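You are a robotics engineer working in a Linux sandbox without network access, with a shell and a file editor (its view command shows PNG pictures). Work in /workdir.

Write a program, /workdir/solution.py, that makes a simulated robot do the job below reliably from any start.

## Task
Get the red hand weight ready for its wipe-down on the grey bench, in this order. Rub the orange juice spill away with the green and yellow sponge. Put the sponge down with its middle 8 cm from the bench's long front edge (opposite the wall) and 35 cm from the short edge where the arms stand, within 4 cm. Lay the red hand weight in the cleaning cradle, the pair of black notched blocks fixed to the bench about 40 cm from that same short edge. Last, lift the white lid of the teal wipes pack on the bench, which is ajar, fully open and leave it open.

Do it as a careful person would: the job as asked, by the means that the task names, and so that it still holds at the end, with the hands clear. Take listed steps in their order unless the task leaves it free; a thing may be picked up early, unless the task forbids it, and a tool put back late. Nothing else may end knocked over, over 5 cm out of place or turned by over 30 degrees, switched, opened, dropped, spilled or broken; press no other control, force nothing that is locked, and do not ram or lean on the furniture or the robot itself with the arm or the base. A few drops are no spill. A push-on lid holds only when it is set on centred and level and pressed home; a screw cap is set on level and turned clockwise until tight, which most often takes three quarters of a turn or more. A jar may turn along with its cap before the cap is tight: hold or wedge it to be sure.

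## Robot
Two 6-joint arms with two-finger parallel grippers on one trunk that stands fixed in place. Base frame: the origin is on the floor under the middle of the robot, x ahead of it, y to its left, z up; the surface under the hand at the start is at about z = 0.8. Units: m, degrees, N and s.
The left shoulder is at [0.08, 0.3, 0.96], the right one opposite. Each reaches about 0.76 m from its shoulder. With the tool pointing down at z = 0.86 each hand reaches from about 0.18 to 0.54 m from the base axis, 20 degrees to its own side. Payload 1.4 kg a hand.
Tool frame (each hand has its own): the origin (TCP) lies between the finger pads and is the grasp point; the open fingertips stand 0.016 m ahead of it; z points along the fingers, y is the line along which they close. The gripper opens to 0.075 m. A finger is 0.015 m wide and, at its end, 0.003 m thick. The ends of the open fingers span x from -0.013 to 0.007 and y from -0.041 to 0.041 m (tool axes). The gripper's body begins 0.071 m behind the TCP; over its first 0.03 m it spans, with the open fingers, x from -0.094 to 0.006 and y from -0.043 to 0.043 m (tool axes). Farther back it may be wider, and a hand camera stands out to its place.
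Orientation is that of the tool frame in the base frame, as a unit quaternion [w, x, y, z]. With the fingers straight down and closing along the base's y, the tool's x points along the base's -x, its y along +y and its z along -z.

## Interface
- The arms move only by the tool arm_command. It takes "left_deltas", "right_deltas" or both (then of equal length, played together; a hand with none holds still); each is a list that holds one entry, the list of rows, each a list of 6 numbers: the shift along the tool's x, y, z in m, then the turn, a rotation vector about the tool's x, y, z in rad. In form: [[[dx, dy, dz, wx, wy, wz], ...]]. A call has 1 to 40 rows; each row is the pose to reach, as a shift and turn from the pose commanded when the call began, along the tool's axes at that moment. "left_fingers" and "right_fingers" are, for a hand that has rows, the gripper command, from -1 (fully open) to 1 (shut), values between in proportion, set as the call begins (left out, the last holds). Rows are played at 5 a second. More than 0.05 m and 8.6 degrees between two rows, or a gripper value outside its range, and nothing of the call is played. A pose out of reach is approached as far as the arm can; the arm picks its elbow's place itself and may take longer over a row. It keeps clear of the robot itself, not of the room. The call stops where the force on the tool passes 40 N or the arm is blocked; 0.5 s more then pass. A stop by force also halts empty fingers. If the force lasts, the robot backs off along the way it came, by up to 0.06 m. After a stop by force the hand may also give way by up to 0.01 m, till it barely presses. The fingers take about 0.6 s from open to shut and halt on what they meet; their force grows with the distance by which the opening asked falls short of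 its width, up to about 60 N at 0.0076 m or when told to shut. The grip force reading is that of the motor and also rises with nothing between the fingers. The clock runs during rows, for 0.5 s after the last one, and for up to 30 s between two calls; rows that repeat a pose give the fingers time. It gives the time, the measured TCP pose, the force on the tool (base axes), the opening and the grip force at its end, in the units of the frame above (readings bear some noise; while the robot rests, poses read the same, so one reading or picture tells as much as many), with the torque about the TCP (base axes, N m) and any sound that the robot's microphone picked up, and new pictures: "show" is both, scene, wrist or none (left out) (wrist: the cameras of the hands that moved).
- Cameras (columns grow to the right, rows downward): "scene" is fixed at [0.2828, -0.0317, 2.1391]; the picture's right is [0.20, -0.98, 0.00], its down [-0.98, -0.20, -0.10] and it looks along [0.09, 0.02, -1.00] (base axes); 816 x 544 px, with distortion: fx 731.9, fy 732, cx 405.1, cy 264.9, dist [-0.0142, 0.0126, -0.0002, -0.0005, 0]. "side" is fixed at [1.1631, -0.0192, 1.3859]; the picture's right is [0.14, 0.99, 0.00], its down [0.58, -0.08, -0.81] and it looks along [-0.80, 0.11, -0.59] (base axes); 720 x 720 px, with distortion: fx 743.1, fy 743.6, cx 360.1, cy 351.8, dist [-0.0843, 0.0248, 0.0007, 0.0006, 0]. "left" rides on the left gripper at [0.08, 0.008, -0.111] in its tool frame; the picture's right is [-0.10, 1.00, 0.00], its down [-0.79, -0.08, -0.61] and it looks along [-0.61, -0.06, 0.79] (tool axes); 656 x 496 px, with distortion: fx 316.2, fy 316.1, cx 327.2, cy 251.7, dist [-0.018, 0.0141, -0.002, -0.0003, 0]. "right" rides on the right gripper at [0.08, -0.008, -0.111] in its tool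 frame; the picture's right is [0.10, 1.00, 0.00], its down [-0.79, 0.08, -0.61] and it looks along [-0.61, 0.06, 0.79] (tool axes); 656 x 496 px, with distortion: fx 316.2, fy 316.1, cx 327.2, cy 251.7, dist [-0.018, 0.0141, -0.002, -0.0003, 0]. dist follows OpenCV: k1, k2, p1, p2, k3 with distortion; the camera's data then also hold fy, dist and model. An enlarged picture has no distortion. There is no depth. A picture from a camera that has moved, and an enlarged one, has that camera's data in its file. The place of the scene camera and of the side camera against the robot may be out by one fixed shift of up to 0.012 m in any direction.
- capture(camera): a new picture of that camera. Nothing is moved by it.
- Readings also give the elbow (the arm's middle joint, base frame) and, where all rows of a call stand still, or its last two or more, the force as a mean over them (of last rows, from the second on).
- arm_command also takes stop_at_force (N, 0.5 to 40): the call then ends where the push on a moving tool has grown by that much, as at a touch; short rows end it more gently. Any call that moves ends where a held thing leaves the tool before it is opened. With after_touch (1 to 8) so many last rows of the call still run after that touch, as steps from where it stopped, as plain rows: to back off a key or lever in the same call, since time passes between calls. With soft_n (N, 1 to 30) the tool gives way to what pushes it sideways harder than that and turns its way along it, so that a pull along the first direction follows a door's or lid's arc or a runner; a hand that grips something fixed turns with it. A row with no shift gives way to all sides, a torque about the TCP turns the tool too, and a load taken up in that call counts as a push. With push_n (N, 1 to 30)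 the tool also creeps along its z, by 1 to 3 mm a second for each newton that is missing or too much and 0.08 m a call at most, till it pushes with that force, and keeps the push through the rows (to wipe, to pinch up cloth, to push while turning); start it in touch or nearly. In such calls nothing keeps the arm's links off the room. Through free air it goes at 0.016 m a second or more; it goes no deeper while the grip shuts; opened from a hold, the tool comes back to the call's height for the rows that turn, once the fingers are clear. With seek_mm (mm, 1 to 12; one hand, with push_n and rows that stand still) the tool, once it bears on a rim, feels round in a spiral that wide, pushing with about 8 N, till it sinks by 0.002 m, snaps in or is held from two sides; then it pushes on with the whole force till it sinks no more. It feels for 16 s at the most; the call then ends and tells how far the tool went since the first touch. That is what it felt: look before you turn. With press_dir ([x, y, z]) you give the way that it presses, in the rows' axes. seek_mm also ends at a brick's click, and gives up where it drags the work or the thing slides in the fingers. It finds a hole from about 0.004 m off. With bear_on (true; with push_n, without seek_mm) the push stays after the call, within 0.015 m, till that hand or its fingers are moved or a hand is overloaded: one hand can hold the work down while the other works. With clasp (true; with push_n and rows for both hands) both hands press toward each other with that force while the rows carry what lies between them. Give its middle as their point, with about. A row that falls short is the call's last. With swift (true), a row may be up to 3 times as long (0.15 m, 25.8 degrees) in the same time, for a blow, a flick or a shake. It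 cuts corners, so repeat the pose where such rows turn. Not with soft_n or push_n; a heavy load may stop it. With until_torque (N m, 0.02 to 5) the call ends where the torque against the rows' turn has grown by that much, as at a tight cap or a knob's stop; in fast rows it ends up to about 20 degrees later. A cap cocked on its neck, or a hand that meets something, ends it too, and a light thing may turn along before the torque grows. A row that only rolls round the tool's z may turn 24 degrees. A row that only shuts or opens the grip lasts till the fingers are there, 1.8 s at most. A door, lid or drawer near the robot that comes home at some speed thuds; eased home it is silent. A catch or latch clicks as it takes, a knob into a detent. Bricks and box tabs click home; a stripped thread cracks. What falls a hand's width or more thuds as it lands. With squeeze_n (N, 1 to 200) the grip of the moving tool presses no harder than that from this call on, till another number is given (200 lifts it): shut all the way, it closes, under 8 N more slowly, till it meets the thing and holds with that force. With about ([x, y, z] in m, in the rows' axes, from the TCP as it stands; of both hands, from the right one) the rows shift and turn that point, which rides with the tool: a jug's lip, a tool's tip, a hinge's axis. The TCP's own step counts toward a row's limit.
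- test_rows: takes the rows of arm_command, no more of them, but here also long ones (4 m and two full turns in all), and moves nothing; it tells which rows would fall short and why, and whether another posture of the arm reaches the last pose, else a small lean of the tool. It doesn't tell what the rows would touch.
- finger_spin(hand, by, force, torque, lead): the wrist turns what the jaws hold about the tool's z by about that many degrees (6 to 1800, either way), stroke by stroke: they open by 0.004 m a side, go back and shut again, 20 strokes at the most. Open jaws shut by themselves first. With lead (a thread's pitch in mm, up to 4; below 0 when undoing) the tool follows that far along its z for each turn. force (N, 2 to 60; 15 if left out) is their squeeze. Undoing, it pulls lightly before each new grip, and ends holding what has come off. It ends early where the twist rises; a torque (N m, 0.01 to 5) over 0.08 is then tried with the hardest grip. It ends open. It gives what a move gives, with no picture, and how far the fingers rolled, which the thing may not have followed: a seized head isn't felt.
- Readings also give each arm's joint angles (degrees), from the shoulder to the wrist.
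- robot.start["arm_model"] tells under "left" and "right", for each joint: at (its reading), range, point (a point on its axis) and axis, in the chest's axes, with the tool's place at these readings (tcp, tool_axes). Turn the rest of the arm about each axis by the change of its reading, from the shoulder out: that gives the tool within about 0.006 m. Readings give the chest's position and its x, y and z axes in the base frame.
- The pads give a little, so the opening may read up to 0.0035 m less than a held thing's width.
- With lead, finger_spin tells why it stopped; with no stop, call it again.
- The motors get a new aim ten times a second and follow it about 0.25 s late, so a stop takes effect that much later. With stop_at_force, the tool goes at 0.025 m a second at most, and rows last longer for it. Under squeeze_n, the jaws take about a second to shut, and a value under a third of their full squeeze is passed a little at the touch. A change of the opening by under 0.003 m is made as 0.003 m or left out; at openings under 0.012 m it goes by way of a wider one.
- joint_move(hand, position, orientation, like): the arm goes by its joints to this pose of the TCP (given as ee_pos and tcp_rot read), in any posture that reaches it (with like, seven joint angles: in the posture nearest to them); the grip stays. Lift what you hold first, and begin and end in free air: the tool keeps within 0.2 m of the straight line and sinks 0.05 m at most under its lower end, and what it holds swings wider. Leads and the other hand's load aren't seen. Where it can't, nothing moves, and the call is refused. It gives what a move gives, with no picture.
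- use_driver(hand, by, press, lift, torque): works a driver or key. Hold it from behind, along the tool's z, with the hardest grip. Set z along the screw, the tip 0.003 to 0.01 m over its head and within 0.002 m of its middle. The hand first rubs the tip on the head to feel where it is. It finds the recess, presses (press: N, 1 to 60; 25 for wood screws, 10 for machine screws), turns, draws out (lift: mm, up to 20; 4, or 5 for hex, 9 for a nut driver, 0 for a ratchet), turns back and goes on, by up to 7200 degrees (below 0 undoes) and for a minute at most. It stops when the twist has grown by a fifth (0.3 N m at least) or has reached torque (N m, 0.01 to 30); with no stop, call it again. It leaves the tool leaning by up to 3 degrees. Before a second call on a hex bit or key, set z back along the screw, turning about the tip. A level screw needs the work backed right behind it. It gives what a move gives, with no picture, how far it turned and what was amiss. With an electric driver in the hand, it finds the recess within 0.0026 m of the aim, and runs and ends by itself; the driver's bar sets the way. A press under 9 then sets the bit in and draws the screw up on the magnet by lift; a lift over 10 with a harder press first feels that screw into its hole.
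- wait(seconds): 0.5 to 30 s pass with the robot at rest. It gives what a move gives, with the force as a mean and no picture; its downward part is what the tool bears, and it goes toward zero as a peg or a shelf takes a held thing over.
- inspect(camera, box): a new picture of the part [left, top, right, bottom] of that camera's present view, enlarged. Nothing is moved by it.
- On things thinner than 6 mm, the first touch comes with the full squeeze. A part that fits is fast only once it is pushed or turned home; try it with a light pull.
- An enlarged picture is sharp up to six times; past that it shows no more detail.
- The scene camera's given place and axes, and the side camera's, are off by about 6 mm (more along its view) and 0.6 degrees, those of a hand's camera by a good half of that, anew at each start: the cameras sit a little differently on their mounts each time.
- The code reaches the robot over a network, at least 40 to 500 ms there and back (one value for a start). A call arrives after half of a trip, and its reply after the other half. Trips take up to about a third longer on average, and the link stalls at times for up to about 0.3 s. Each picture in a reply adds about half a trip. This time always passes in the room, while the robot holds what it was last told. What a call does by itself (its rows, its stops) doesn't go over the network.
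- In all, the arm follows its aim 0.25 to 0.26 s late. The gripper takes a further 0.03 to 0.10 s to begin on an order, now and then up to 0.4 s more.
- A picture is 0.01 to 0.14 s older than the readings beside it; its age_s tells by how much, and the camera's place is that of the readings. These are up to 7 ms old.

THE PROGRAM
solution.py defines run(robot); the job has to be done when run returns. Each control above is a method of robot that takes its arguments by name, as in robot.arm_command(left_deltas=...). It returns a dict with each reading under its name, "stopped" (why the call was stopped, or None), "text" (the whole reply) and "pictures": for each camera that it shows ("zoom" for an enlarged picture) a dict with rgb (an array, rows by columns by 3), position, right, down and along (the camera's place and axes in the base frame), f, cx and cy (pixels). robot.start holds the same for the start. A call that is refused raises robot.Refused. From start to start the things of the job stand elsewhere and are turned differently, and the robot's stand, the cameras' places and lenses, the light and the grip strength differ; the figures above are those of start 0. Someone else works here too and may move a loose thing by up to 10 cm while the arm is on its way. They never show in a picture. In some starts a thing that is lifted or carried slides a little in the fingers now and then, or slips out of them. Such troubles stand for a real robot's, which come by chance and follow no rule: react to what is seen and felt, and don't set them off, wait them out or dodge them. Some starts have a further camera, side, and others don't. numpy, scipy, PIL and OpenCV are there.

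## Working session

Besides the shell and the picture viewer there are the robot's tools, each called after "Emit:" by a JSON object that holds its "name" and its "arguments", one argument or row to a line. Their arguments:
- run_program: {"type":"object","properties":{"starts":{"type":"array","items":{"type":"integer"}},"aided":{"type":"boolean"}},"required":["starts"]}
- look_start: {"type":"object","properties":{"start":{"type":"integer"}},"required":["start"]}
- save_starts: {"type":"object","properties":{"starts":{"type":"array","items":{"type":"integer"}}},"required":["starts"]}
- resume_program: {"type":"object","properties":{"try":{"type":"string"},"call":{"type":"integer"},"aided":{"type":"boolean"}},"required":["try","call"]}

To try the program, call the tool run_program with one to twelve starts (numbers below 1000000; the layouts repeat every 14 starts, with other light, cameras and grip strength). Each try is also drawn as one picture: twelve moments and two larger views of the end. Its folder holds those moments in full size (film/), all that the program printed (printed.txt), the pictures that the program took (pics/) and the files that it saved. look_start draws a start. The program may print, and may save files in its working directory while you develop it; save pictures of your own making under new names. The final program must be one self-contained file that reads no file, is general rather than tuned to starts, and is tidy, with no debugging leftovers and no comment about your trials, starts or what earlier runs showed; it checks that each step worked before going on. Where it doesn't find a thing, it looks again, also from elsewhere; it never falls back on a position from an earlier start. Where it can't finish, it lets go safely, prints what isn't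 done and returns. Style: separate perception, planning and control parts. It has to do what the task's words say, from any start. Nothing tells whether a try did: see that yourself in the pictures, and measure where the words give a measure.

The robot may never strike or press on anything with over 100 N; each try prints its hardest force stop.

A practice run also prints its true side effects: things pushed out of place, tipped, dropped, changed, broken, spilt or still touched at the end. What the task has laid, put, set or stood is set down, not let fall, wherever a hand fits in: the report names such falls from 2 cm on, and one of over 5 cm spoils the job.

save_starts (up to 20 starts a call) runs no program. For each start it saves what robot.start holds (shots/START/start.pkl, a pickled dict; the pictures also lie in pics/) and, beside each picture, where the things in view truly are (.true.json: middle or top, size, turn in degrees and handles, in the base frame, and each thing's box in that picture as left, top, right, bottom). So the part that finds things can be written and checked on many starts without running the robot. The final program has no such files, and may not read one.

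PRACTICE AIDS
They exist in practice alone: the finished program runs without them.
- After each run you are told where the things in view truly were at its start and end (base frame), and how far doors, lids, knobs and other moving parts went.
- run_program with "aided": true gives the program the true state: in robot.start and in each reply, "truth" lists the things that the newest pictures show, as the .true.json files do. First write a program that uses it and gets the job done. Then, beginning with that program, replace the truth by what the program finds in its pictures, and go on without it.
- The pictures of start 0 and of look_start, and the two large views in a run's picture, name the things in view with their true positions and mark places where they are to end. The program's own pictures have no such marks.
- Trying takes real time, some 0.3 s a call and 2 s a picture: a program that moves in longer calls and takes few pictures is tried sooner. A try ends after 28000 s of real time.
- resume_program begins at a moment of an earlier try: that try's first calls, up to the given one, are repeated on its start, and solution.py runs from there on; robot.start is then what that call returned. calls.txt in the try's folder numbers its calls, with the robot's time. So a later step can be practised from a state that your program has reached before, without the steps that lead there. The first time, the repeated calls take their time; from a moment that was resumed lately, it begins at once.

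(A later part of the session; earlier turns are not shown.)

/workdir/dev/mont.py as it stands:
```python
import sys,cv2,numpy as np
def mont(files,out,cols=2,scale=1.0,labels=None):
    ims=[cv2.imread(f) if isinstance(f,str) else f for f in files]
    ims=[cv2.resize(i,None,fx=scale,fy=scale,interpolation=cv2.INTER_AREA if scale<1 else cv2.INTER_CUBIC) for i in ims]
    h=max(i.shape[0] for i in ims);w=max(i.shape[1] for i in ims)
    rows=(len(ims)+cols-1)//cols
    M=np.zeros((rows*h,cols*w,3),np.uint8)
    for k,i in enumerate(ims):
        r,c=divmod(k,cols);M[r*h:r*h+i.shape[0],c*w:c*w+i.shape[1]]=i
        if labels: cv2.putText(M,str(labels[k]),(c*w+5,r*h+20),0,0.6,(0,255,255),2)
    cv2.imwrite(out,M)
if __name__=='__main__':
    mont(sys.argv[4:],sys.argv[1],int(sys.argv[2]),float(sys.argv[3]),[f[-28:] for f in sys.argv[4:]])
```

```bash
cd /workdir; cat src/e_arm.py
```

```text
# ---------------------------------------------------------------- control: arms and cameras

class Setback(Exception):
    """An action went wrong in a way that a fresh look and another attempt may mend."""


class Link:
    """The robot and its latest readings."""

    def __init__(self, robot):
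        self.robot = robot
        self.readings = dict(robot.start)

    def call(self, control, **arguments):
        reply = getattr(self.robot, control)(**arguments)
        self.readings.update(reply)
        return reply

    def view(self, camera):
        return View(self.call("capture", camera=camera)["pictures"][camera])

    def close_view(self, camera, point, radius):
        """An enlarged view round a point from a fixed camera."""
        picture = self.robot.start["pictures"][camera]
        local = np.array([picture[axis] for axis in ("right", "down", "along")]) @ (point - picture["position"])
        middle = local[:2] / local[2] * picture["f"] + [picture["cx"], picture["cy"]]
        size = np.array(picture["rgb"].shape[1::-1])
        half = np.minimum(radius * picture["f"] / local[2] * size / size.min(), size / 2 - 1)
        middle = np.clip(middle, half, size - 1 - half)
        box = [int(value) for value in (*(middle - half), *(middle + half))]
        return View(self.call("inspect", camera=camera, box=box)["pictures"]["zoom"])


@dataclass
class Leg:
    """Postures to pass through at a pace (m a row), with a load (N) on the tool; a load below zero presses down."""
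    postures: list
    pace: float
    load: float = 0.0


class Arm:
    """One arm. Its joints are springs with friction, so each is aimed beyond its goal by what load and friction take."""

    FRICTION = np.array([0.18, 0.65, 0.5, 0.35, 0.3, 0.3])  # degrees
    MOST_ROWS = 40

    def __init__(self, link, side):
        self.link, self.side = link, side
        self.model = Kinematics(link.robot.start, side)
        self.aim, self.load, self.bias = self.read_pose, 0.0, np.zeros(6)
        self.mount, self.mount_contrast = find_mount(View(link.robot.start["pictures"][side]), self.pose, self.width)
        self.tilt_doubt = 0.05
        self.held, self.hold = None, None

    def reading(self, name):
        return self.link.readings[f"{self.side}_{name}"]

    @property
    def read_pose(self):
        return pose(self.reading("ee_pos"), Rotation.from_quat(np.roll(self.reading("tcp_rot"), -1)).as_matrix())

    @property
    def pose(self):
        return nudged(self.read_pose, self.model.error)

    @property
    def posture(self):
        return self.model.solve(self.read_pose)[0]

    @property
    def slack(self):
        """How far the joints rest from their aim, beyond what the load and the known bias account for."""
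        return self.model.solve(self.aim)[0] - self.posture - self.model.sag(self.posture, self.load) - self.bias

    @property
    def width(self):
        return self.reading("width")

    def points(self):
        """The hand and what it holds, in the tool frame."""
        held = self.held.at(self.hold) if self.held else []
        return np.vstack([hand_points(self.width), *held])

    def send(self, targets, opening=None):
        """Plays tool poses as they are, and gives the reason if the robot stopped short."""
        for first in range(0, len(targets), self.MOST_ROWS):
            chunk = targets[first:first + self.MOST_ROWS]
            steps = [inverse(self.aim) @ T for T in chunk]
            rows = [np.r_[step[:3, 3], Rotation.from_matrix(step[:3, :3]).as_rotvec()].tolist() for step in steps]
            arguments = {f"{self.side}_deltas": [rows]}
            if opening is not None:
                arguments[f"{self.side}_fingers"] = 1 - 2 * opening / OPEN
            stopped = self.link.call("arm_command", **arguments)["stopped"]
            if stopped:
                self.aim, self.load = self.read_pose, 0.0
                return stopped
            self.aim = chunk[-1]
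        return None

    def drive(self, *legs):
        """Plays the legs in one call, faster than their pace if that is what it takes."""
        model, posture, lead = self.model, self.posture, self.slack
        aims, paces = [model.solve(self.aim)[0]], []
        for leg in legs:
            for goal in leg.postures:
                lead, posture = np.clip(lead + 3 * (goal - posture), -self.FRICTION, self.FRICTION), goal
                aim = np.clip(goal + model.sag(goal, leg.load) + lead + self.bias, model.low + [1, 1, 12, 1, 1, 1], model.high - 1)
                steps = list(between(aims[-1], aim, 2 + int(abs(aim - aims[-1]).max()))[1:])
                aims += steps
                paces += [leg.pace] * len(steps)
        poses = [model.forward(q) for q in aims]
        steps = np.array([difference(A, B) for A, B in zip(poses, poses[1:])])
        shifts, turns = np.linalg.norm(steps[:, :3], axis=1), np.linalg.norm(steps[:, 3:], axis=1)
        fewest = np.maximum(shifts / 0.045, turns / 0.135) + 1e-9
        rows = np.maximum(shifts, turns / 5) / paces
        for _ in range(10):
            rows = np.maximum(fewest, rows * min(1, (self.MOST_ROWS - 0.5) / (rows.sum() + 1e-9)))
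        way = np.r_[0, np.cumsum(rows)]
        marks = np.linspace(0, way[-1], 1 + math.ceil(way[-1]))[1:]
        self.load = legs[-1].load
        stopped = self.send([model.forward(q) for q in np.column_stack([np.interp(marks, way, joint) for joint in np.transpose(aims)])])
        if stopped:
            raise Setback(stopped)

    def follow(self, poses, pace=0.012, load=0.0):
        """Takes the tool along straight lines through the poses."""
        self.drive(Leg(self.model.line([self.pose, *poses]), pace, load))

    def settle(self, T, pace=0.012):
        """Goes to a pose in free air, and mends what is left of the way."""
        for _ in range(3):
            step = difference(self.pose, T)
            if np.linalg.norm(step[:3]) < 0.003 and np.linalg.norm(step[3:]) < 0.025:
                break
            self.follow([T], pace)
            self.bias = self.bias + self.slack - np.clip(self.slack, -self.FRICTION, self.FRICTION)

    def travel(self, T, room):
        """Goes to the pose over whatever is in the way."""
        self.drive(Leg(plan_route(self.model, room, self.posture, self.model.reach(T)[0], self.points()), 0.028))

    def go_high(self, T):
        """Goes to a pose well over everything on the bench, and takes up an aim that a stop has left unknown."""
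        start, end = self.posture, self.model.solve(T)[0]
        if abs(end - start).max() > 8:
            self.drive(Leg([self.model.raised(q, BENCH_Z + 0.19) for q in between(start, end, 30)] + [end], 0.03))
        self.bias = np.zeros(6)
        if np.any(abs(self.slack) > self.FRICTION + 1.2):
            self.aim = self.read_pose

    def carry(self, place, room, press=None):
        """Lifts the held thing and takes it to above a place; with press (N), down onto it as well.

        The weight pulls the arm so far off its aim that it counts as blocked when it stands still, so all is one call."""
        model, load = self.model, self.held.newtons
        over = above(place, HOVER)
        rise = model.line([self.pose, above(self.pose, max(0.0, BENCH_Z + self.held.rest + HOVER - (self.pose @ self.hold)[2, 3]))])
        legs = [Leg([self.posture], 0.03, load), Leg(rise, 0.012, load),
                Leg(plan_route(model, room, rise[-1], model.reach(over)[0], self.points()), 0.018, load)]
        self.drive(*legs, *([] if press is None else self.landing(over, place, press)))

    def landing(self, start, place, press):
        """The legs that lower the held thing onto a place, until that has taken its weight and press (N) more."""
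        return [Leg(self.model.line([start, above(place, -0.001 * self.held.newtons)]), 0.008, self.held.newtons),
                Leg([self.model.reach(place)[0]], 0.008 + 0.002 * self.held.newtons, -press)]

    def relax(self):
        """Takes all push off the tool where it stands."""
        self.drive(Leg([self.posture], 0.02))

    def set_fingers(self, opening):
        """Closing on something soft can end the call early, so it is given twice if need be."""
        if self.send([self.aim] * 4, opening):
            self.send([self.aim] * 4, opening)

    def view(self):
        """The hand camera's view, with its place mended by where it shows the open fingers."""
        view = self.link.view(self.side)
        view.frame = self.pose @ inverse(self.read_pose) @ view.frame
        if self.width > 0.055:
            mount, contrast = find_mount(view, self.pose, self.width)
            if contrast > self.mount_contrast:
                self.mount, self.mount_contrast = mount, contrast
        view.frame = self.pose @ self.mount
        return view

    def sight(self, shape, T):
        """Learns from the hand camera where the tool truly is against a thing at T; gives the size of the correction."""
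        step = register(self.view(), self.pose, self.width, shape, T, self.tilt_doubt)
        if step is None:
            raise Setback(f"the {shape.name} is not where it was seen")
        self.model.error = difference(self.read_pose, nudged(self.pose, step))
        self.tilt_doubt = 0.018
        return np.linalg.norm(step[:3])
```

```bash
cd /workdir; cat src/f_job.py src/z_dev.py
```

```text
# ---------------------------------------------------------------- control: the job

class Job:
    """Looks, does the first step that is still open, and looks again, until all is done."""

    PARKS = {"left": tool_pose([0.3, 0.5, 1.0], 40, 20), "right": tool_pose([0.3, -0.3, 1.02], 0, 20)}
    LOOKOUTS = {"left": tool_pose([0.3, 0.24, 1.08], -25, 0), "right": tool_pose([0.3, -0.16, 1.08], 25, 0)}
    MOST_ROUNDS = 18

    def __init__(self, robot):
        self.link = Link(robot)
        self.left, self.right = Arm(self.link, "left"), Arm(self.link, "right")
        self.cameras = [camera for camera in ("scene", "side") if camera in robot.start["pictures"]]
        self.scene, self.overview, self.stain = None, None, None
        self.wipes, self.stagings, self.lid_open = 0, 0, False
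        self.steps = [("rub the spill away", self.use_sponge), ("put the sponge down at its place", self.use_sponge),
                      ("lay the weight in the cradle", self.cradle_weight), ("open the lid", self.open_lid)]

    # Looking

    def views(self):
        """Views of the whole bench, each from another place."""
        yield self.overview
        for camera in self.cameras[1:]:
            yield self.link.view(camera)
        for arm in (self.left, self.right):
            arm.go_high(self.LOOKOUTS[arm.side])
            view = arm.view()
            arm.go_high(self.PARKS[arm.side])
            yield view

    def survey(self):
        """Finds the things anew, with the arms out of the way."""
        self.overview, things = self.link.view(self.cameras[0]), {}
        for view in self.views():
            if self.scene is None:
                cradle = find_cradle(view)
                bench = None if cradle is None else find_bench(view, cradle)
                if bench is None:
                    continue
                self.scene = Scene(bench, cradle, {}, np.zeros((0, 3)))
            for shape in (SPONGE, WEIGHT, PACK):
                T = None if shape in things else find(view, shape, lambda point: self.scene.on_bench(point, -0.02))
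                if T is not None:
                    things[shape] = facing_arms(T) if shape is PACK else T
            if len(things) == 3:
                self.scene.things = things
                return
        raise Setback("not found: " + ", ".join(shape.name for shape in (SPONGE, WEIGHT, PACK) if shape not in things))

    def look_for_spill(self):
        """Looks over the whole bench until the juice is found; once it has been wiped, closely at what is left."""
        scene = self.scene
        covered = [part for shape, T in scene.things.items() for part in shape.at(T)]
        covered.append(np.vstack([apply(lid_pose(scene.things[PACK], angle), LID_RIM) for angle in (0, 60, LID_OPEN)]))
        covered += [apply(arm.pose, arm.points()) for arm in (self.left, self.right) if arm.held]
        if self.stain is None:
            for view in self.views():
                scene.spill = find_spill(view, lambda point: scene.on_bench(point) and point[1] > scene.cradle[1, 3] - 0.15, covered)
                if len(scene.spill):
                    self.stain = scene.spill.mean(axis=0)
                    return
            raise Setback("not found: spill")
        if self.wipes:
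            view = self.link.close_view(self.cameras[0], self.stain, 0.16)
            scene.spill = find_spill(view, lambda point: np.linalg.norm(point - self.stain) < 0.12, covered)

    def sight(self, arm, shape):
        """Makes sure that nothing has been moved, and then finds the hand's true place against a thing."""
        view = self.link.view(self.cameras[0])
        for other, T in self.scene.things.items():
            if has_moved(self.overview, view, other, T):
                raise Setback(f"the {other.name} has been moved")
        return arm.sight(shape, self.scene.things[shape])

    # Moving

    def approach(self, arm, shape, plan, make_plan):
        """Brings the open hand to just short of a plan's first pose, looking and planning again on the way."""
        for _ in range(3):
            if plan.ease < LEAST_EASE:
                raise Setback(f"the {shape.name} can't be reached")
            arm.set_fingers(max(plan.opening, AROUND_HANDLE))
            arm.travel(far_view(plan.poses[0]), room_of(self.scene))
            self.sight(arm, shape)
            plan = make_plan()
            if plan.ease > LEAST_EASE and abs(arm.model.reach(far_view(plan.poses[0]))[0] - arm.posture).max() < 30:
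                break
        else:
            raise Setback(f"the {shape.name} can't be reached")
        for _ in range(3):
            arm.settle(near_view(plan.poses[0]))
            if self.sight(arm, shape) < 0.006:
                break
        if abs(arm.width - plan.opening) > 0.005:
            arm.set_fingers(plan.opening)
        return plan

    def grasp(self, arm, shape, plan):
        arm.settle(backed(plan.poses[0], 0.035), 0.008)
        arm.settle(plan.poses[0], 0.008)
        arm.set_fingers(ON_SPONGE if shape is SPONGE else SHUT)
        arm.held, arm.hold = shape, plan.hold
        self.check_grip(arm)
        self.scene = self.scene.without(shape)

    @staticmethod
    def check_grip(arm):
        firm = arm.reading("finger_force") > 1.5 and arm.width > 0.025 if arm.held is SPONGE else 0.018 < arm.width < 0.037
        if not firm:
            shape, arm.held = arm.held, None
            raise Setback(f"the {shape.name} is not in the fingers")

    def check_landed(self, arm, place):
        self.check_grip(arm)
        if arm.pose[2, 3] > place[2, 3] + 0.022:
            raise Setback(f"the {arm.held.name} came to rest too high")

    def release(self, arm):
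        """Opens, and draws the hand clear the way its fingers allow."""
        arm.relax()
        shape, arm.held = arm.held, None
        arm.set_fingers(OFF_HANDLE if shape is WEIGHT else OPEN)
        clear = backed(arm.pose, 0.055 if shape is WEIGHT else 0.005)
        arm.follow([clear, above(clear, 0.035)], pace=0.009)

    def bring_weight(self, arm, make_plan):
        plan = self.approach(arm, WEIGHT, make_plan(), make_plan)
        self.grasp(arm, WEIGHT, plan)
        arm.carry(plan.poses[1], room_of(self.scene), press=1)
        self.check_landed(arm, plan.poses[1])
        self.release(arm)

    def stage_weight(self, keep_off, ease):
        """Has the left arm lay the weight elsewhere, if that promises better than ease for the right one."""
        plan = plan_staging(self.left.model, self.right.model, self.scene, keep_off)
        if self.stagings == 4 or plan.ease < LEAST_EASE or plan.then.ease < ease:
            return False
        self.stagings += 1
        self.bring_weight(self.left, lambda: plan_weight_move(self.left.model, self.scene, self.left.posture, plan.poses[0]))
        return True

    # The steps

    def use_sponge(self):
        """Wipes up what is left of the juice and puts the sponge at its goal, or first makes that possible."""
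        arm, bare = self.left, self.scene.without(WEIGHT)

        def make_plan(scene=self.scene):
            return plan_sponge(arm.model, scene, arm.posture)

        plan = make_plan()
        freer = make_plan(bare) if plan.ease < GOOD_EASE else plan
        if freer.ease > max(plan.ease, 0) + 0.1 and self.stage_weight(sponge_sweep(arm.model, bare, freer), -math.inf):
            return
        plan = self.approach(arm, SPONGE, plan, make_plan)
        if plan.then:
            self.turn_sponge(arm, plan.poses)
            return
        self.grasp(arm, SPONGE, plan)
        place = plan_sponge_put(arm.model, self.scene, arm.hold, self.scene.sponge_goal()).poses[0]
        for press in (4, 6, 8):
            if len(self.scene.spill):
                self.wipe(arm, press)
            arm.carry(place, room_of(self.scene))
            self.check_grip(arm)
            self.look_for_spill()
            if not len(self.scene.spill):
                break
        arm.drive(*arm.landing(arm.pose, place, 1.5))
        self.check_landed(arm, place)
        self.release(arm)

    @staticmethod
    def turn_sponge(arm, poses):
        arm.set_fingers(SHUT)
        arm.follow([above(poses[0], 0.025)])
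        arm.settle(poses[0])
        arm.follow(poses[1:], pace=0.006)
        arm.follow([above(backed(arm.pose, 0.02), 0.04)])

    def wipe(self, arm, press):
        strokes = plan_wipe(arm.model, self.scene, arm.hold).poses
        arm.carry(strokes[0], room_of(self.scene), press)
        self.check_landed(arm, strokes[0])
        self.wipes += 1
        for first in range(0, len(strokes) - 1, 4):
            arm.drive(Leg(arm.model.line(strokes[first:first + 5]), 0.011, -press))
            self.check_grip(arm)

    def cradle_weight(self):
        def make_plan():
            return plan_weight_grasp(self.right.model, self.scene, self.right.posture)

        ease = make_plan().ease
        if ease > GOOD_EASE or not self.stage_weight(np.zeros((0, 3)), ease + 0.1):
            self.bring_weight(self.right, make_plan)

    def open_lid(self):
        arm = max((self.right, self.left), key=lambda arm: plan_lid(arm.model, self.scene).ease)
        view, entry, *arc = plan_lid(arm.model, self.scene).poses
        arm.set_fingers(SHUT)
        arm.travel(view, room_of(self.scene))
        for _ in range(3):
            if self.sight(arm, PACK) < 0.008:
                break
            arm.settle(view)
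        arm.settle(entry)
        arm.settle(arc[0], 0.008)
        arm.follow(arc[1:], pace=0.006)
        for sunk in np.arange(0.008, 0.036, 0.007):
            arm.follow([above(arc[-1], -sunk)], pace=0.005)
            if arm.pose[2, 3] > arc[-1][2, 3] - sunk + 0.008:
                break
        arm.follow([above(backed(arm.pose, 0.03), 0.035)])
        self.scene.lid = LID_OPEN
        self.lid_open = True

    # The whole

    def open_steps(self):
        """The steps that the last survey shows as not done, in their order."""
        scene = self.scene
        seated = inverse(scene.cradle @ SEAT) @ scene.things[WEIGHT]
        done = [not len(scene.spill),
                np.linalg.norm(scene.things[SPONGE][:3, 3] - scene.sponge_goal()) < 0.028,
                abs(seated[0, 3]) < 0.012 and abs(seated[1, 3]) < 0.016 and abs(wrap(yaw_of(seated), 180)) < 10,
                self.lid_open]
        return [step for step, is_done in zip(self.steps, done) if not is_done]

    def let_go(self, arm):
        """Sets down whatever the hand still holds, and gets the arm out of the way."""
        if arm.held:
            self.check_grip(arm)
            below = above(arm.pose, BENCH_Z + arm.held.rest - (arm.pose @ arm.hold)[2, 3])
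            try:
                arm.drive(*arm.landing(arm.pose, below, 1))
            finally:
                self.release(arm)
        arm.go_high(self.PARKS[arm.side])

    def run(self):
        steps = self.steps
        for rounds_left in range(self.MOST_ROUNDS, -2, -1):
            try:
                for arm in (self.left, self.right):
                    self.let_go(arm)
                self.survey()
                self.look_for_spill()
                steps = self.open_steps()
                if not steps or rounds_left <= 0:
                    break
                steps[0][1]()
            except (Setback, self.link.robot.Refused) as setback:
                print("Setback:", setback)
        print("Not done: " + "; ".join(name for name, _ in steps) if steps else "All done.")


def run(robot):
    Job(robot).run()


# ---- development logging
import pickle, time, traceback
LOG = []
STATE = {'n': 0, 'truth': {}}
def _fmt(v):
    if isinstance(v, np.ndarray):
        if v.shape == (4, 4): return f"T({(v[:3,3]).round(3).tolist()} yaw {yaw_of(v):.0f})"
        return str(v.round(4).tolist()) if v.size < 8 else f"arr{v.shape}"
    if isinstance(v, Plan): return f"Plan({v.ease:.2f} t{v.tilt} l{v.lean}{' turn' if v.then else ''})"
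    if isinstance(v, Shape): return v.name
    if isinstance(v, Arm): return v.side
    if isinstance(v, float): return f"{v:.3f}"
    return str(v) if isinstance(v, (int, str, bool, type(None))) else '.'
def _trace(cls, name, show):
    f = getattr(cls, name)
    def g(self, *a, **k):
        if show == 'pre': print(f"[{STATE['n']}|{self.link.readings['clock']:.0f}s] {name}", *map(_fmt, a))
        r = f(self, *a, **k)
        if show != 'pre': print(f"   [{STATE['n']}] {name}", show(self, a, r))
        return r
    setattr(cls, name, g)
def _arm(x): return f"p {x.pose[:3,3].round(3)} F {x.reading('wrist_force')} w {x.width} g {x.reading('finger_force')}"
def _err(x): return f"err {(x.model.error[:3]*1000).round(1)} {np.degrees(x.model.error[3:]).round(1)}"
def _off(x, T): d = difference(T, x.pose); return f"off {(d[:3]*1000).round(1)} {np.degrees(d[3:]).round(1)}"
for _n in ('bring_weight', 'use_sponge', 'wipe', 'cradle_weight', 'open_lid'): _trace(Job, _n, 'pre')
def _survey(s, a, r):
    if s.lid_open or STATE.get('first', True):
        STATE['first'] = False
        s.link.close_view('scene', s.scene.things[PACK][:3, 3] + [0.03, 0, 0.06], 0.11)
        LOG.append(dict(kind='lidzoom', n=STATE['n'], pack=s.scene.things[PACK], picture=LOG[-1]['pictures']['zoom']))
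    return ' '.join(f"{k.name} {_fmt(v)}" for k, v in s.scene.things.items()) + f" cradle {_fmt(s.scene.cradle)} goal {s.scene.sponge_goal()[:2].round(3)}"
_trace(Job, 'survey', _survey)
_trace(Job, 'look_for_spill', lambda s, a, r: (np.ptp(s.scene.spill, axis=0)[:2].round(3), s.scene.spill.mean(axis=0)[:2].round(3)) if len(s.scene.spill) else 'clean')
_trace(Job, 'approach', lambda s, a, r: f"{_fmt(r)} q {a[0].model.reach(r.poses[0])[0].round()} tilt {math.degrees(math.acos(-r.poses[0][2,2])):.0f}")
_trace(Job, 'grasp', lambda s, a, r: f"{_arm(a[0])} {_off(a[0], a[2].poses[0])}")
_trace(Job, 'check_landed', lambda s, a, r: f"{_arm(a[0])} {_off(a[0], a[1])} q {a[0].posture.round()}")
_trace(Arm, 'sight', lambda s, a, r: f"{_err(s)} mount {(s.mount[:3,3]*1000).round(1)} bias {s.bias.round(1)}")
_register = register
def register(view, tool, width, shape, T, doubt):
    r = _register(view, tool, width, shape, T, doubt)
    if r is None: print('   register failed')
    LOG.append(dict(kind='reg', n=STATE['n'], tool=tool, width=width, shape=shape.name, T=T, frame=view.frame, step=r, doubt=doubt))
    return r
_call = Link.call
def call(self, control, **k):
    r = _call(self, control, **k); STATE['n'] += 1
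    if r.get('stopped'): print('   STOP', STATE['n'], r['stopped'][:150])
    for key in r:
        if 'reach' in key or 'sound' in key: print('   NOTE', STATE['n'], key, str(r[key])[:200])
    LOG.append(dict(kind=control, n=STATE['n'], args=k, pictures=r.get('pictures'), truth=r.get('truth'), text=r.get('text'), read={a: b for a, b in self.readings.items() if a not in ('pictures', 'truth', 'text', 'arm_model')}))
    return r
Link.call = call
_send = Arm.send
def send(self, targets, opening=None):
    r = _send(self, targets, opening)
    LOG.append(dict(kind='send', n=STATE['n'], side=self.side, aim=self.aim, read=self.read_pose, held=self.held and self.held.name, F=self.reading('wrist_force'), M=self.reading('wrist_torque'), error=self.model.error, last=[self.model.solve(T)[0] for T in targets], load=self.load, bias=self.bias))
    return r
Arm.send = send
_run = run
def run(robot):
    t0 = time.time()
    try: _run(robot)
    except Exception: traceback.print_exc()
    print('calls', STATE['n'], 'real', round(time.time() - t0))
    pickle.dump(LOG, open('log.pkl', 'wb'))
```

```bash
cd /workdir; ls runs; for s in 5 8 10; do echo == $s; cut -c1-260 runs/014_start$s/printed.txt | head -90; done
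```

```text
002_start0
003_start0
003_start8
004_start8
005_start8
006_start6
007_start10
007_start9
008_start1
009_start1
010_start1
011_start1
012_start1
013_start1
013_start13
013_start3
014_start10
014_start5
014_start8
== 5
   [3] survey sponge T([0.604, 0.301, 0.816] yaw 111) weight T([0.414, 0.217, 0.826] yaw 162) pack T([0.478, -0.045, 0.8] yaw 89) cradle T([0.729, -0.06, 0.8] yaw 90) goal [0.679 0.265]
   [4] look_for_spill (array([0.076, 0.088]), array([0.653, 0.141]))
[4|6s] use_sponge
[4|6s] bring_weight left .
   [8] sight err [-7.5  4.4  5.3] [-1.2 -1.7  1.1] mount [  78.1   11.1 -104.8] bias [0. 0. 0. 0. 0. 0.]
   [11] sight err [-6.6  4.7  6.2] [-1.2 -1.8  1.1] mount [  78.1   11.1 -104.8] bias [ 0.   0.1 -0.5  0.   0.   0. ]
   [11] approach Plan(0.93 t26 l0) q [-13.  20. 120.  16.   2.   6.] tilt 26
   [14] grasp p [0.417 0.216 0.828] F [-2.3, 0.3, 0.7] w 0.0291 g 58.2 off [ 3.7 -1.4  0.5] [-0.2 -0.4 -0. ]
   STOP 15 stopped in row 7 (left hand): the held thing left the tool; the commanded pose is now the measured one
Setback: stopped in row 7 (left hand): the held thing left the tool; the commanded pose is now the measured one
Setback: the weight is not in the fingers
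   [17] survey sponge T([0.604, 0.301, 0.816] yaw 111) weight T([0.412, 0.217, 0.826] yaw 162) pack T([0.478, -0.045, 0.8] yaw 90) cradle T([0.729, -0.06, 0.8] yaw 90) goal [0.679 0.265]
   [17] look_for_spill (array([0.076, 0.088]), array([0.653, 0.141]))
[17|30s] use_sponge
[17|30s] bring_weight left .
Setback: the weight has been moved
   [22] survey sponge T([0.604, 0.301, 0.816] yaw 111) weight T([0.449, 0.155, 0.826] yaw 161) pack T([0.478, -0.045, 0.8] yaw 90) cradle T([0.729, -0.06, 0.8] yaw 90) goal [0.679 0.265]
   [22] look_for_spill (array([0.076, 0.088]), array([0.653, 0.141]))
[22|41s] use_sponge
[22|41s] bring_weight left .
   [26] sight err [-7.   4.2  5.2] [-1.4 -2.4  1.8] mount [  76.9   10.7 -102.9] bias [0. 0. 0. 0. 0. 0.]
   [29] sight err [-6.7  4.4  5.5] [-1.6 -2.1  2. ] mount [  76.9   10.7 -102.9] bias [ 0.   0.3 -0.6  0.   0.   0. ]
   [29] approach Plan(0.93 t8 l0) q [-21.  44.  78.  52.  -1.   0.] tilt 8
   [32] grasp p [0.446 0.156 0.822] F [0.4, 0.1, 1.9] w 0.0282 g 57.9 off [-2.2  1.5 -6. ] [0.2 0.7 0.1]
   [33] check_landed p [0.397 0.18  0.823] F [-0.1, -1.1, -3.8] w 0.0279 g 58.0 off [-1.2  3.1 -4.5] [0.5 0.6 0.4] q [-17.  32. 101.  50.  -9. -88.]
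   [38] survey sponge T([0.604, 0.301, 0.816] yaw 111) weight T([0.401, 0.175, 0.826] yaw 72) pack T([0.478, -0.045, 0.8] yaw 90) cradle T([0.729, -0.06, 0.8] yaw 90) goal [0.679 0.265]
   [38] look_for_spill (array([0.076, 0.088]), array([0.653, 0.141]))
[38|78s] use_sponge
   [42] sight err [ 2.2  4.6 -5.1] [-2.8 -2.2  0.7] mount [  76.9   10.7 -102.9] bias [0. 0. 0. 0. 0. 0.]
   [45] sight err [ 2.9  4.8 -3.2] [-3.2 -2.1  0.4] mount [  76.9   10.7 -102.9] bias [ 0.   0.   0.  -0.3  0.2 -0.2]
   [45] approach Plan(0.69 t0.0 l0.0) q [ 9. 56. 60. 51. 40. 76.] tilt 45
   [48] grasp p [0.598 0.319 0.824] F [-3.3, -0.2, 1.6] w 0.0387 g 5.0 off [ 1.1 -0.5 -0.6] [-0.5 -0.   0. ]
[48|95s] wipe left 4
   [49] check_landed p [0.639 0.182 0.821] F [-2.9, 1.7, 5.1] w 0.0391 g 5.9 off [-1.2 -1.4 -2.2] [0.1 0.1 0.4] q [-12.  51.  74.  12.  -0.   4.]
   [54] look_for_spill (array([0.009, 0.006]), array([0.641, 0.1  ]))
[54|118s] wipe left 6
   [55] check_landed p [0.635 0.131 0.819] F [0.2, 0.8, 7.6] w 0.0391 g 5.7 off [-1.8 -1.3 -4.4] [ 0.2  0.3 -0.3] q [-15.  55.  67.  18.  10.  14.]
   [60] look_for_spill clean
   [61] check_landed p [0.659 0.265 0.823] F [-2.1, -0.3, 3.1] w 0.0387 g 5.3 off [ 0.3 -1.6  0.3] [-0.3 -0.4 -0. ] q [-5. 53. 72. 13. -3.  1.]
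   [66] survey sponge T([0.683, 0.263, 0.816] yaw 178) weight T([0.401, 0.175, 0.826] yaw 72) pack T([0.478, -0.045, 0.8] yaw 90) cradle T([0.729, -0.06, 0.8] yaw 90) goal [0.679 0.265]
   [67] look_for_spill clean
[67|150s] cradle_weight
[67|150s] bring_weight right .
   [71] sight err [-1.8 -8.1 -3.1] [-2.5  1.2 -1.1] mount [  72.5   -5.9 -101.2] bias [0. 0. 0. 0. 0. 0.]
   [74] sight err [-0.1 -7.9 -5.4] [-2.8  1.3 -1.2] mount [  72.5   -5.9 -101.2] bias [ 0.   0.1 -0.8  0.1  0.   0. ]
   [74] approach Plan(0.66 t35 l6) q [ 51.  58.  58.  30. -18. -15.] tilt 35
   [77] grasp p [0.401 0.176 0.829] F [-1.6, -3.3, 1.1] w 0.0288 g 58.2 off [0.6 2.6 1.5] [ 0.7 -0.   0.1]
   [78] check_landed p [ 0.732 -0.061  0.843] F [-12.8, -4.8, 2.9] w 0.0288 g 58.0 off [ 3.9  0.2 11.8] [ 0.6 -0.9  0.2] q [ 18.  70.  50.   0. -23. -76.]
   [83] survey sponge T([0.683, 0.263, 0.816] yaw 178) weight T([0.733, -0.064, 0.826] yaw 88) pack T([0.478, -0.045, 0.8] yaw 90) cradle T([0.729, -0.06, 0.8] yaw 90) goal [0.679 0.265]
   [84] look_for_spill clean
[84|188s] open_lid
   [88] sight err [  7.7   0.8 -10.8] [-1.6  1.2 -2.1] mount [  72.5   -5.9 -101.2] bias [0. 0. 0. 0. 0. 0.]
   [92] sight err [  9.5  -0.7 -11.8] [-1.3  1.4 -1.3] mount [  72.5   -5.9 -101.2] bias [ 0.  -0.1 -0.6  0.1  0.4 -0.5]
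   [102] survey sponge T([0.683, 0.263, 0.816] yaw 178) weight T([0.733, -0.064, 0.826] yaw 88) pack T([0.48, -0.045, 0.8] yaw 90) cradle T([0.729, -0.06, 0.8] yaw 90) goal [0.679 0.265]
   [104] look_for_spill clean
All done.
calls 104 real 724
== 8
   [3] survey sponge T([0.559, 0.148, 0.816] yaw 173) weight T([0.376, 0.092, 0.826] yaw 113) pack T([0.476, -0.157, 0.8] yaw 90) cradle T([0.725, -0.17, 0.8] yaw 91) goal [0.67  0.152]
   [4] look_for_spill (array([0.077, 0.089]), array([0.64 , 0.036]))
[4|7s] use_sponge
[4|7s] bring_weight left .
   [8] sight err [-8.5 -2.1 13.1] [-3.6 -1.8 -1.6] mount [  80.8    8.2 -111.4] bias [0. 0. 0. 0. 0. 0.]
   [11] sight err [ -9.7 -11.5   9.7] [-2.7 -3.7 -1.8] mount [  80.8    8.2 -111.4] bias [ 0.   0.1 -0.1 -0.1 -0.   0. ]
   [14] sight err [-10.1 -11.6   9.6] [-2.6 -4.  -1.9] mount [  80.8    8.2 -111.4] bias [ 0.   0.1 -0.1 -0.1  0.1  0. ]
   [14] approach Plan(0.97 t35 l0) q [-25.  21. 120.  15.  21.  34.] tilt 35
   [17] grasp p [0.376 0.093 0.828] F [-3.5, 1.9, 0.3] w 0.0292 g 56.7 off [ 0.5 -0.7  0.2] [-0.  0.  0.]
   [18] check_landed p [0.368 0.041 0.831] F [-6.1, 1.7, -1.6] w 0.0292 g 57.1 off [-3.8  1.   2.9] [ 0.4  0.5 -0.1] q [-30.  31. 103.  34.  31.  60.]
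   [23] survey sponge T([0.559, 0.148, 0.816] yaw 173) weight T([0.368, 0.038, 0.826] yaw 83) pack T([0.476, -0.157, 0.8] yaw 90) cradle T([0.725, -0.17, 0.8] yaw 91) goal [0.67  0.152]
   [23] look_for_spill (array([0.077, 0.089]), array([0.64 , 0.036]))
[23|49s] use_sponge
   [27] sight err [ -3.5 -12.9   2.4] [-1.7 -5.2 -1.9] mount [  80.8    8.2 -111.4] bias [0. 0. 0. 0. 0. 0.]
   [30] sight err [ -3.4 -13.7   4.1] [-1.1 -5.7 -2. ] mount [  80.8    8.2 -111.4] bias [ 0.   0.  -0.2  0.   0.   0. ]
   [30] approach Plan(0.38 t0.0 l0.0) q [-18.  36. 101.   4.  -9. -10.] tilt 45
   [33] grasp p [0.545 0.148 0.827] F [-0.7, 0.3, 1.8] w 0.0371 g 6.3 off [ 5.5 -1.8  3.7] [-0.2 -0.9 -0.1]
[33|69s] wipe left 4
   [34] check_landed p [0.637 0.063 0.822] F [-10.5, 5.0, 5.0] w 0.0371 g 7.0 off [ 0.6 -0.7 -0.7] [-0.1 -0.3 -0.4] q [-20.  63.  52.  25.   2.   1.]
   [39] look_for_spill (array([0.023, 0.015]), array([ 0.635, -0.007]))
[39|89s] wipe left 6
   [40] check_landed p [0.628 0.023 0.821] F [-7.8, 3.7, 7.0] w 0.0371 g 6.7 off [-1.2 -0.8 -1.8] [ 0.2  0.1 -0.4] q [-24.  66.  46.  29.   3.   1.]
   [45] look_for_spill clean
   [46] check_landed p [0.652 0.157 0.825] F [-12.5, 1.7, 4.0] w 0.0371 g 6.4 off [1.1 1.2 2.5] [-0.5 -0.3  0.1] q [-12.  59.  60.  22.   0.  -1.]
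   [51] survey sponge T([0.671, 0.155, 0.816] yaw 166) weight T([0.368, 0.038, 0.826] yaw 84) pack T([0.476, -0.157, 0.8] yaw 90) cradle T([0.725, -0.17, 0.8] yaw 91) goal [0.67  0.152]
   [52] look_for_spill clean
[52|123s] cradle_weight
[52|123s] bring_weight right .
   [56] sight err [ -9.3 -10.8   4.7] [2.4 1.1 0.2] mount [  74.9   -7.7 -101.8] bias [0. 0. 0. 0. 0. 0.]
   [59] sight err [ -9.4 -10.3   2.3] [ 2.3 -0.1 -0.2] mount [  74.9   -7.7 -101.8] bias [-0.   0.5 -0.7  0.2  0.  -0.2]
   [59] approach Plan(0.70 t20 l12) q [ 44.  53.  63.  58. -20. -37.] tilt 23
   [62] grasp p [0.368 0.041 0.825] F [1.8, 0.0, 2.3] w 0.0282 g 56.6 off [-0.8  3.5 -2.7] [0.5 0.4 0.1]
   [63] check_landed p [ 0.723 -0.172  0.829] F [6.7, 1.7, -1.8] w 0.0282 g 57.0 off [-1.1 -1.7 -2.4] [ 0.8  0.4 -0.8] q [ 13.  69.  47.  17. -10. -82.]
   [68] survey sponge T([0.671, 0.155, 0.816] yaw 166) weight T([0.73, -0.179, 0.826] yaw 92) pack T([0.476, -0.157, 0.8] yaw 90) cradle T([0.725, -0.17, 0.8] yaw 91) goal [0.67  0.152]
   [69] look_for_spill clean
[69|164s] open_lid
   [73] sight err [-0.9 -8.7  3.2] [2.2 0.2 1. ] mount [  74.9   -7.7 -101.8] bias [0. 0. 0. 0. 0. 0.]
   [76] sight err [-1.5 -9.3  3.7] [2.2 0.2 1.1] mount [  74.9   -7.7 -101.8] bias [0.3 0.  0.  0.  0.5 0. ]
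   [85] survey sponge T([0.671, 0.155, 0.816] yaw 166) weight T([0.73, -0.179, 0.826] yaw 92) pack T([0.478, -0.157, 0.8] yaw 90) cradle T([0.725, -0.17, 0.8] yaw 91) goal [0.67  0.152]
   [87] look_for_spill clean
All done.
calls 87 real 656
== 10
   [3] survey sponge T([0.687, 0.266, 0.816] yaw 99) weight T([0.484, 0.277, 0.826] yaw 103) pack T([0.488, -0.042, 0.8] yaw 90) cradle T([0.735, -0.056, 0.8] yaw 90) goal [0.689 0.263]
   [4] look_for_spill (array([0.077, 0.089]), array([0.659, 0.142]))
[4|6s] use_sponge
[4|6s] bring_weight left .
   [8] sight err [5.5 6.6 3.2] [-0.9 -0.  -0.3] mount [  80.3   10.  -104.9] bias [0. 0. 0. 0. 0. 0.]
   [11] sight err [6.3 6.7 1.6] [-0.8  0.4 -0.5] mount [  79.9   10.4 -105.1] bias [0. 0. 0. 0. 0. 0.]
   [11] approach Plan(0.97 t26 l0) q [ 0. 35. 94. 44. 25. 76.] tilt 26
   [14] grasp p [0.482 0.278 0.825] F [0.4, 0.7, 1.5] w 0.0288 g 55.8 off [-1.3  0.1 -2.4] [0.1 0.4 0.2]
   [15] check_landed p [0.409 0.173 0.825] F [-1.3, 0.9, -1.5] w 0.029 g 56.3 off [ 0.1 -1.7 -2.6] [-0.2 -0.1 -0.2] q [-16.  29. 104.  47.  25.  92.]
   [20] survey sponge T([0.687, 0.266, 0.816] yaw 99) weight T([0.415, 0.173, 0.826] yaw 72) pack T([0.488, -0.042, 0.8] yaw 90) cradle T([0.735, -0.056, 0.8] yaw 90) goal [0.689 0.263]
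   [20] look_for_spill (array([0.077, 0.089]), array([0.659, 0.142]))
[20|40s] use_sponge
   [24] sight err [ 12.7   9.9 -13.5] [ 0.5  0.8 -1.6] mount [  79.9   10.4 -105.1] bias [0. 0. 0. 0. 0. 0.]
   [27] sight err [ 12.6   6.8 -13. ] [ 1.   0.5 -1.5] mount [  80.2   10.3 -105. ] bias [ 0.   0.   0.  -0.2  0.   0. ]
   [27] approach Plan(0.46 t0.0 l0.0 turn) q [-11.  45.  84.   8. -15. -16.] tilt 45
   [34] survey sponge T([0.704, 0.274, 0.816] yaw 127) weight T([0.415, 0.174, 0.826] yaw 72) pack T([0.488, -0.042, 0.8] yaw 90) cradle T([0.735, -0.056, 0.8] yaw 90) goal [0.689 0.263]
   [34] look_for_spill (array([0.077, 0.089]), array([0.659, 0.142]))
[34|67s] use_sponge
   [38] sight err [ 11.7  -3.8 -13. ] [-1.5  0.2 -0.6] mount [  80.2   10.3 -105. ] bias [0. 0. 0. 0. 0. 0.]
   [41] sight err [ 12.9  -1.8 -13.1] [-2.1  0.3 -1. ] mount [  80.2   10.3 -105. ] bias [-0.1  0.1  0.   0.  -0.1  0. ]
   [41] approach Plan(0.34 t0.0 l0.0) q [ 3. 59. 56. 26. 25. 44.] tilt 46
   [44] grasp p [0.696 0.288 0.832] F [-3.9, 0.1, 0.4] w 0.0367 g 4.7 off [ 3.7 -2.1  5. ] [-0.1 -0.7  0.1]
[44|85s] wipe left 4
   [45] check_landed p [0.663 0.171 0.823] F [1.3, 0.2, 5.8] w 0.037 g 4.9 off [ 0.4 -2.9  0.5] [-0.5  0.   0.1] q [-7. 59. 56. 29. 27. 34.]
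   [50] look_for_spill (array([0.015, 0.013]), array([0.641, 0.106]))
[50|105s] wipe left 6
   [51] check_landed p [0.645 0.136 0.822] F [1.3, 0.3, 7.6] w 0.037 g 5.5 off [ 0.2 -1.9 -1.3] [ 0.  -0.2 -0.2] q [-12.  53.  69.  18.  19.  23.]
   [56] look_for_spill clean
   [57] check_landed p [0.673 0.263 0.83 ] F [1.4, -0.1, 4.4] w 0.0367 g 4.4 off [ 3.4 -1.3  6.9] [-0.2 -1.1 -0.2] q [-4. 50. 75.  9. -2.  0.]
   [62] survey sponge T([0.697, 0.266, 0.816] yaw 172) weight T([0.415, 0.173, 0.826] yaw 72) pack T([0.488, -0.042, 0.8] yaw 90) cradle T([0.735, -0.056, 0.8] yaw 90) goal [0.689 0.263]
   [63] look_for_spill clean
[63|136s] cradle_weight
[63|136s] bring_weight right .
   [67] sight err [  9.9 -17.6 -11. ] [-4.2  2.7 -1.2] mount [ 76.1  -8.  -99.3] bias [0. 0. 0. 0. 0. 0.]
   [70] sight err [  9.8 -15.  -12.8] [-4.3  3.6 -0.6] mount [ 76.1  -8.  -99.3] bias [-0.1  0.5 -0.4  0.  -0.3  0. ]
   [70] approach Plan(0.66 t35 l12) q [ 50.  59.  55.  31. -22. -13.] tilt 37
   [76] grasp p [0.412 0.174 0.83 ] F [-6.2, -5.6, 0.8] w 0.0294 g 56.1 off [-2.5  1.9  2. ] [0.5 0.6 0.4]
   [77] check_landed p [ 0.738 -0.055  0.843] F [11.2, 4.4, 0.0] w 0.0294 g 55.9 off [ 3.9  1.9 12.1] [-0.6 -2.4  0.6] q [ 20.  68.  55.  -7. -21. -76.]
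   [82] survey sponge T([0.697, 0.266, 0.816] yaw 172) weight T([0.739, -0.042, 0.826] yaw 89) pack T([0.488, -0.042, 0.8] yaw 90) cradle T([0.735, -0.056, 0.8] yaw 90) goal [0.689 0.263]
   [83] look_for_spill clean
[83|176s] cradle_weight
[83|176s] bring_weight right .
Setback: the weight can't be reached
   [84] survey sponge T([0.697, 0.266, 0.816] yaw 172) weight T([0.739, -0.042, 0.826] yaw 89) pack T([0.488, -0.042, 0.8] yaw 90) cradle T([0.735, -0.056, 0.8] yaw 90) goal [0.689 0.263]
   [85] look_for_spill clean
[85|176s] cradle_weight
[85|176s] bring_weight right .
Setback: the weight can't be reached
   [86] survey sponge T([0.697, 0.266, 0.816] yaw 172) weight T([0.739, -0.042, 0.826] yaw 89) pack T([0.488, -0.042, 0.8] yaw 90) cradle T([0.735, -0.056, 0.8] yaw 90) goal [0.689 0.263]
   [87] look_for_spill clean
[87|176s] cradle_weight
[87|176s] bring_weight right .
Setback: the weight can't be reached
   [88] survey sponge T([0.697, 0.266, 0.816] yaw 172) weight T([0.739, -0.042, 0.826] yaw 89) pack T([0.488, -0.042, 0.8] yaw 89) cradle T([0.735, -0.056, 0.8] yaw 90) goal [0.689 0.263]
   [89] look_for_spill clean
[89|176s] cradle_weight
[89|176s] bring_weight right .
Setback: the weight can't be reached
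   [90] survey sponge T([0.697, 0.266, 0.816] yaw 172) weight T([0.739, -0.042, 0.826] yaw 89) pack T([0.488, -0.042, 0.8] yaw 89) cradle T([0.735, -0.056, 0.8] yaw 90) goal [0.689 0.263]
   [91] look_for_spill clean
[91|176s] cradle_weight
[91|176s] bring_weight right .
Setback: the weight can't be reached
   [92] survey sponge T([0.697, 0.266, 0.816] yaw 172) weight T([0.739, -0.042, 0.826] yaw 89) pack T([0.488, -0.042, 0.8] yaw 90) cradle T([0.735, -0.056, 0.8] yaw 90) goal [0.689 0.263]
   [93] look_for_spill clean
[93|176s] cradle_weight
[93|176s] bring_weight right .
Setback: the weight can't be reached
   [94] survey sponge T([0.697, 0.266, 0.816] yaw 172) weight T([0.739, -0.042, 0.826] yaw 89) pack T([0.488, -0.042, 0.8] yaw 89) cradle T([0.735, -0.056, 0.8] yaw 90) goal [0.689 0.263]
   [95] look_for_spill clean
[95|176s] cradle_weight
[95|176s] bring_weight right .
Setback: the weight can't be reached
   [96] survey sponge T([0.697, 0.266, 0.816] yaw 172) weight T([0.739, -0.042, 0.826] yaw 89) pack T([0.488, -0.042, 0.8] yaw 89) cradle T([0.735, -0.056, 0.8] yaw 90) goal [0.689 0.263]
   [97] look_for_spill clean
[97|176s] cradle_weight
[97|176s] bring_weight right .
Setback: the weight can't be reached
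   [98] survey sponge T([0.697, 0.266, 0.816] yaw 172) weight T([0.739, -0.042, 0.826] yaw 89) pack T([0.488, -0.042, 0.8] yaw 90) cradle T([0.735, -0.056, 0.8] yaw 90) goal [0.689 0.263]
   [99] look_for_spill clean
[99|176s] cradle_weight
[99|176s] bring_weight right .
Setback: the weight can't be reached
   [100] survey sponge T([0.697, 0.266, 0.816] yaw 172) weight T([0.739, -0.042, 0.826] yaw 89) pack T([0.488, -0.042, 0.8] yaw 90) cradle T([0.735, -0.056, 0.8] yaw 90) goal [0.689 0.263]
   [101] look_for_spill clean
[101|176s] cradle_weight
[101|176s] bring_weight right .
Setback: the weight can't be reached
   [102] survey sponge T([0.697, 0.266, 0.816] yaw 172) weight T([0.739, -0.042, 0.826] yaw 89) pack T([0.488, -0.041, 0.8] yaw 89) cradle T([0.735, -0.056, 0.8] yaw 90) goal [0.689 0.263]
   [103] look_for_spill clean
```

```bash
cd /workdir; cat dev/lib.py dev/tplan.py; tail -30 runs/014_start8/printed.txt | head -5; ls runs/014_start8 runs/014_start8/pics | head -40
```

```text
import pickle,json,glob,os,sys,time
sys.path.insert(0,'/workdir/dev')
from mont import mont
def load(*parts):
    g=sys._getframe(1).f_globals
    for p in parts: exec(compile(open(f'/workdir/src/{p}.py').read(),p,'exec'),g)
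def shot(k):
    s=pickle.load(open(f'/workdir/shots/{k}/start.pkl','rb')); T={}
    for f in glob.glob(f'/workdir/shots/{k}/pics/*.true.json'):
        for t in json.load(open(f))['things']: T[t['name']]=t
    return s,T
from lib import *
load('a_geom','b_see','c_find','d_plan')
from tfind import truepose
def truescene(k):
    s,T=shot(k); W,S=truepose(T); c=np.array(T['right cleaning cradle']['top'])*[1,1,0]+[0,0,.8]
    sp=c+[-.08,.2,0]+np.array([(.038*math.cos(a),.044*math.sin(a),0) for a in np.arange(0,6.28,.3)])
    return s,Scene(pose(c+[-.4,.4,0]),level_pose(c,90),{WEIGHT:W,SPONGE:S,PACK:level_pose([*T['wipes pack']['centre'][:2],.8],90)},sp)
def desc(arm,p):
    if not len(p.poses): return 'none'
    T=p.poses[0]; return f'{p.ease:.2f} q{arm.reach(T)[0].round().astype(int)} tilt {math.degrees(math.acos(-T[2,2])):.0f}'+(' TURN' if p.then else '')
def P(T): return 'None' if T is None else f'{T[:2,3].round(2)} {yaw_of(T):.0f}'
def un(p): return (p.poses[0] if len(p.poses) else None,p.ease,p.then.ease)
def study(s,sc,name):
    L,R=Kinematics(s,'left'),Kinematics(s,'right'); t0=time.time()
    ql=L.solve(tool_pose([.3,.5,1],40,20))[0]; qr=R.solve(tool_pose([.3,-.3,1.02],0,20))[0]
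    p=plan_sponge(L,sc,ql); o=f'{name} S {P(sc.things[SPONGE])} W {P(sc.things[WEIGHT])}: '+desc(L,p); e1=p.ease
    if p.ease<GOOD_EASE:
        bare=plan_sponge(L,sc.without(WEIGHT),ql); o+=f' bare {bare.ease:.2f}'
        if bare.ease>max(0,p.ease)+0.1:
            sw=sponge_sweep(L,sc.without(WEIGHT),bare); opts=[(g,*un(plan_staging(g,R,sc,sw))) for g in (L,R)]
            for g,t,a,b in opts: o+=f' | {"LR"[g is R]} {P(t)} {a:.2f} {b:.2f}'+('' if t is None else f' -> {plan_sponge(L,sc.with_thing(WEIGHT,t),ql).ease:.2f}')
            g,t,a,b=max(opts,key=lambda x:min(x[2],GOOD_EASE)+np.clip(x[3],0,GOOD_EASE))
            if t is not None: sc=sc.with_thing(WEIGHT,t); e1=min(a,plan_sponge(L,sc,ql).ease)
    print(o,f'{time.time()-t0:.1f}s'); t0=time.time()
    sc=replace(sc.with_thing(SPONGE,level_pose(sc.sponge_goal(),-5)),spill=np.zeros((0,3))); puts=cradle_puts(R,sc)
    p=plan_weight_grasp(R,sc,qr,puts); o='      weight '+desc(R,p); e2=p.ease
    if p.ease>0:
        qs=[R.reach(T)[0] for T in p.poses]; o+=f' t{p.tilt} l{p.lean} put {qs[1].round()} sag '+str([round(1000*np.linalg.norm((R.forward(q+R.sag(q,9.8))-R.forward(q))[:3,3])) for q in qs])
    if p.ease<GOOD_EASE:
        t,a,b=un(plan_staging(L,R,sc,np.zeros((0,3)))); o+=f' STAGE {P(t)} {a:.2f} {b:.2f}'; e2=max(e2,min(a,b))
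    sc=sc.with_thing(WEIGHT,sc.cradle@SEAT)
    print(o,'regrasp',round(plan_weight_grasp(R,sc,qr,puts).ease,2),'lid',round(plan_lid(R,sc).ease,2),f'{time.time()-t0:.1f}s',flush=True)
    return e1,e2
if __name__=='__main__':
  for k in map(int,sys.argv[1:]) if sys.argv[1:] else range(14): study(*truescene(k),k)
[23|49s] use_sponge
   [27] sight err [ -3.5 -12.9   2.4] [-1.7 -5.2 -1.9] mount [  80.8    8.2 -111.4] bias [0. 0. 0. 0. 0. 0.]
   [30] sight err [ -3.4 -13.7   4.1] [-1.1 -5.7 -2. ] mount [  80.8    8.2 -111.4] bias [ 0.   0.  -0.2  0.   0.   0. ]
   [30] approach Plan(0.38 t0.0 l0.0) q [-18.  36. 101.   4.  -9. -10.] tilt 45
   [33] grasp p [0.545 0.148 0.827] F [-0.7, 0.3, 1.8] w 0.0371 g 6.3 off [ 5.5 -1.8  3.7] [-0.2 -0.9 -0.1]
runs/014_start8:
calls.txt
film
film.png
log.pkl
pics
printed.txt
solution.py

runs/014_start8/pics:
000_left.json
000_left.png
000_right.json
000_right.png
000_scene.json
000_scene.png
000_side.json
000_side.png
004_scene.json
004_scene.png
005_zoom.json
005_zoom.png
009_scene.json
009_scene.png
010_left.json
010_left.png
012_scene.json
012_scene.png
013_left.json
013_left.png
015_scene.json
015_scene.png
016_left.json
016_left.png
029_scene.json
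029_scene.png
033_scene.json
033_scene.png
034_left.json
034_left.png
```

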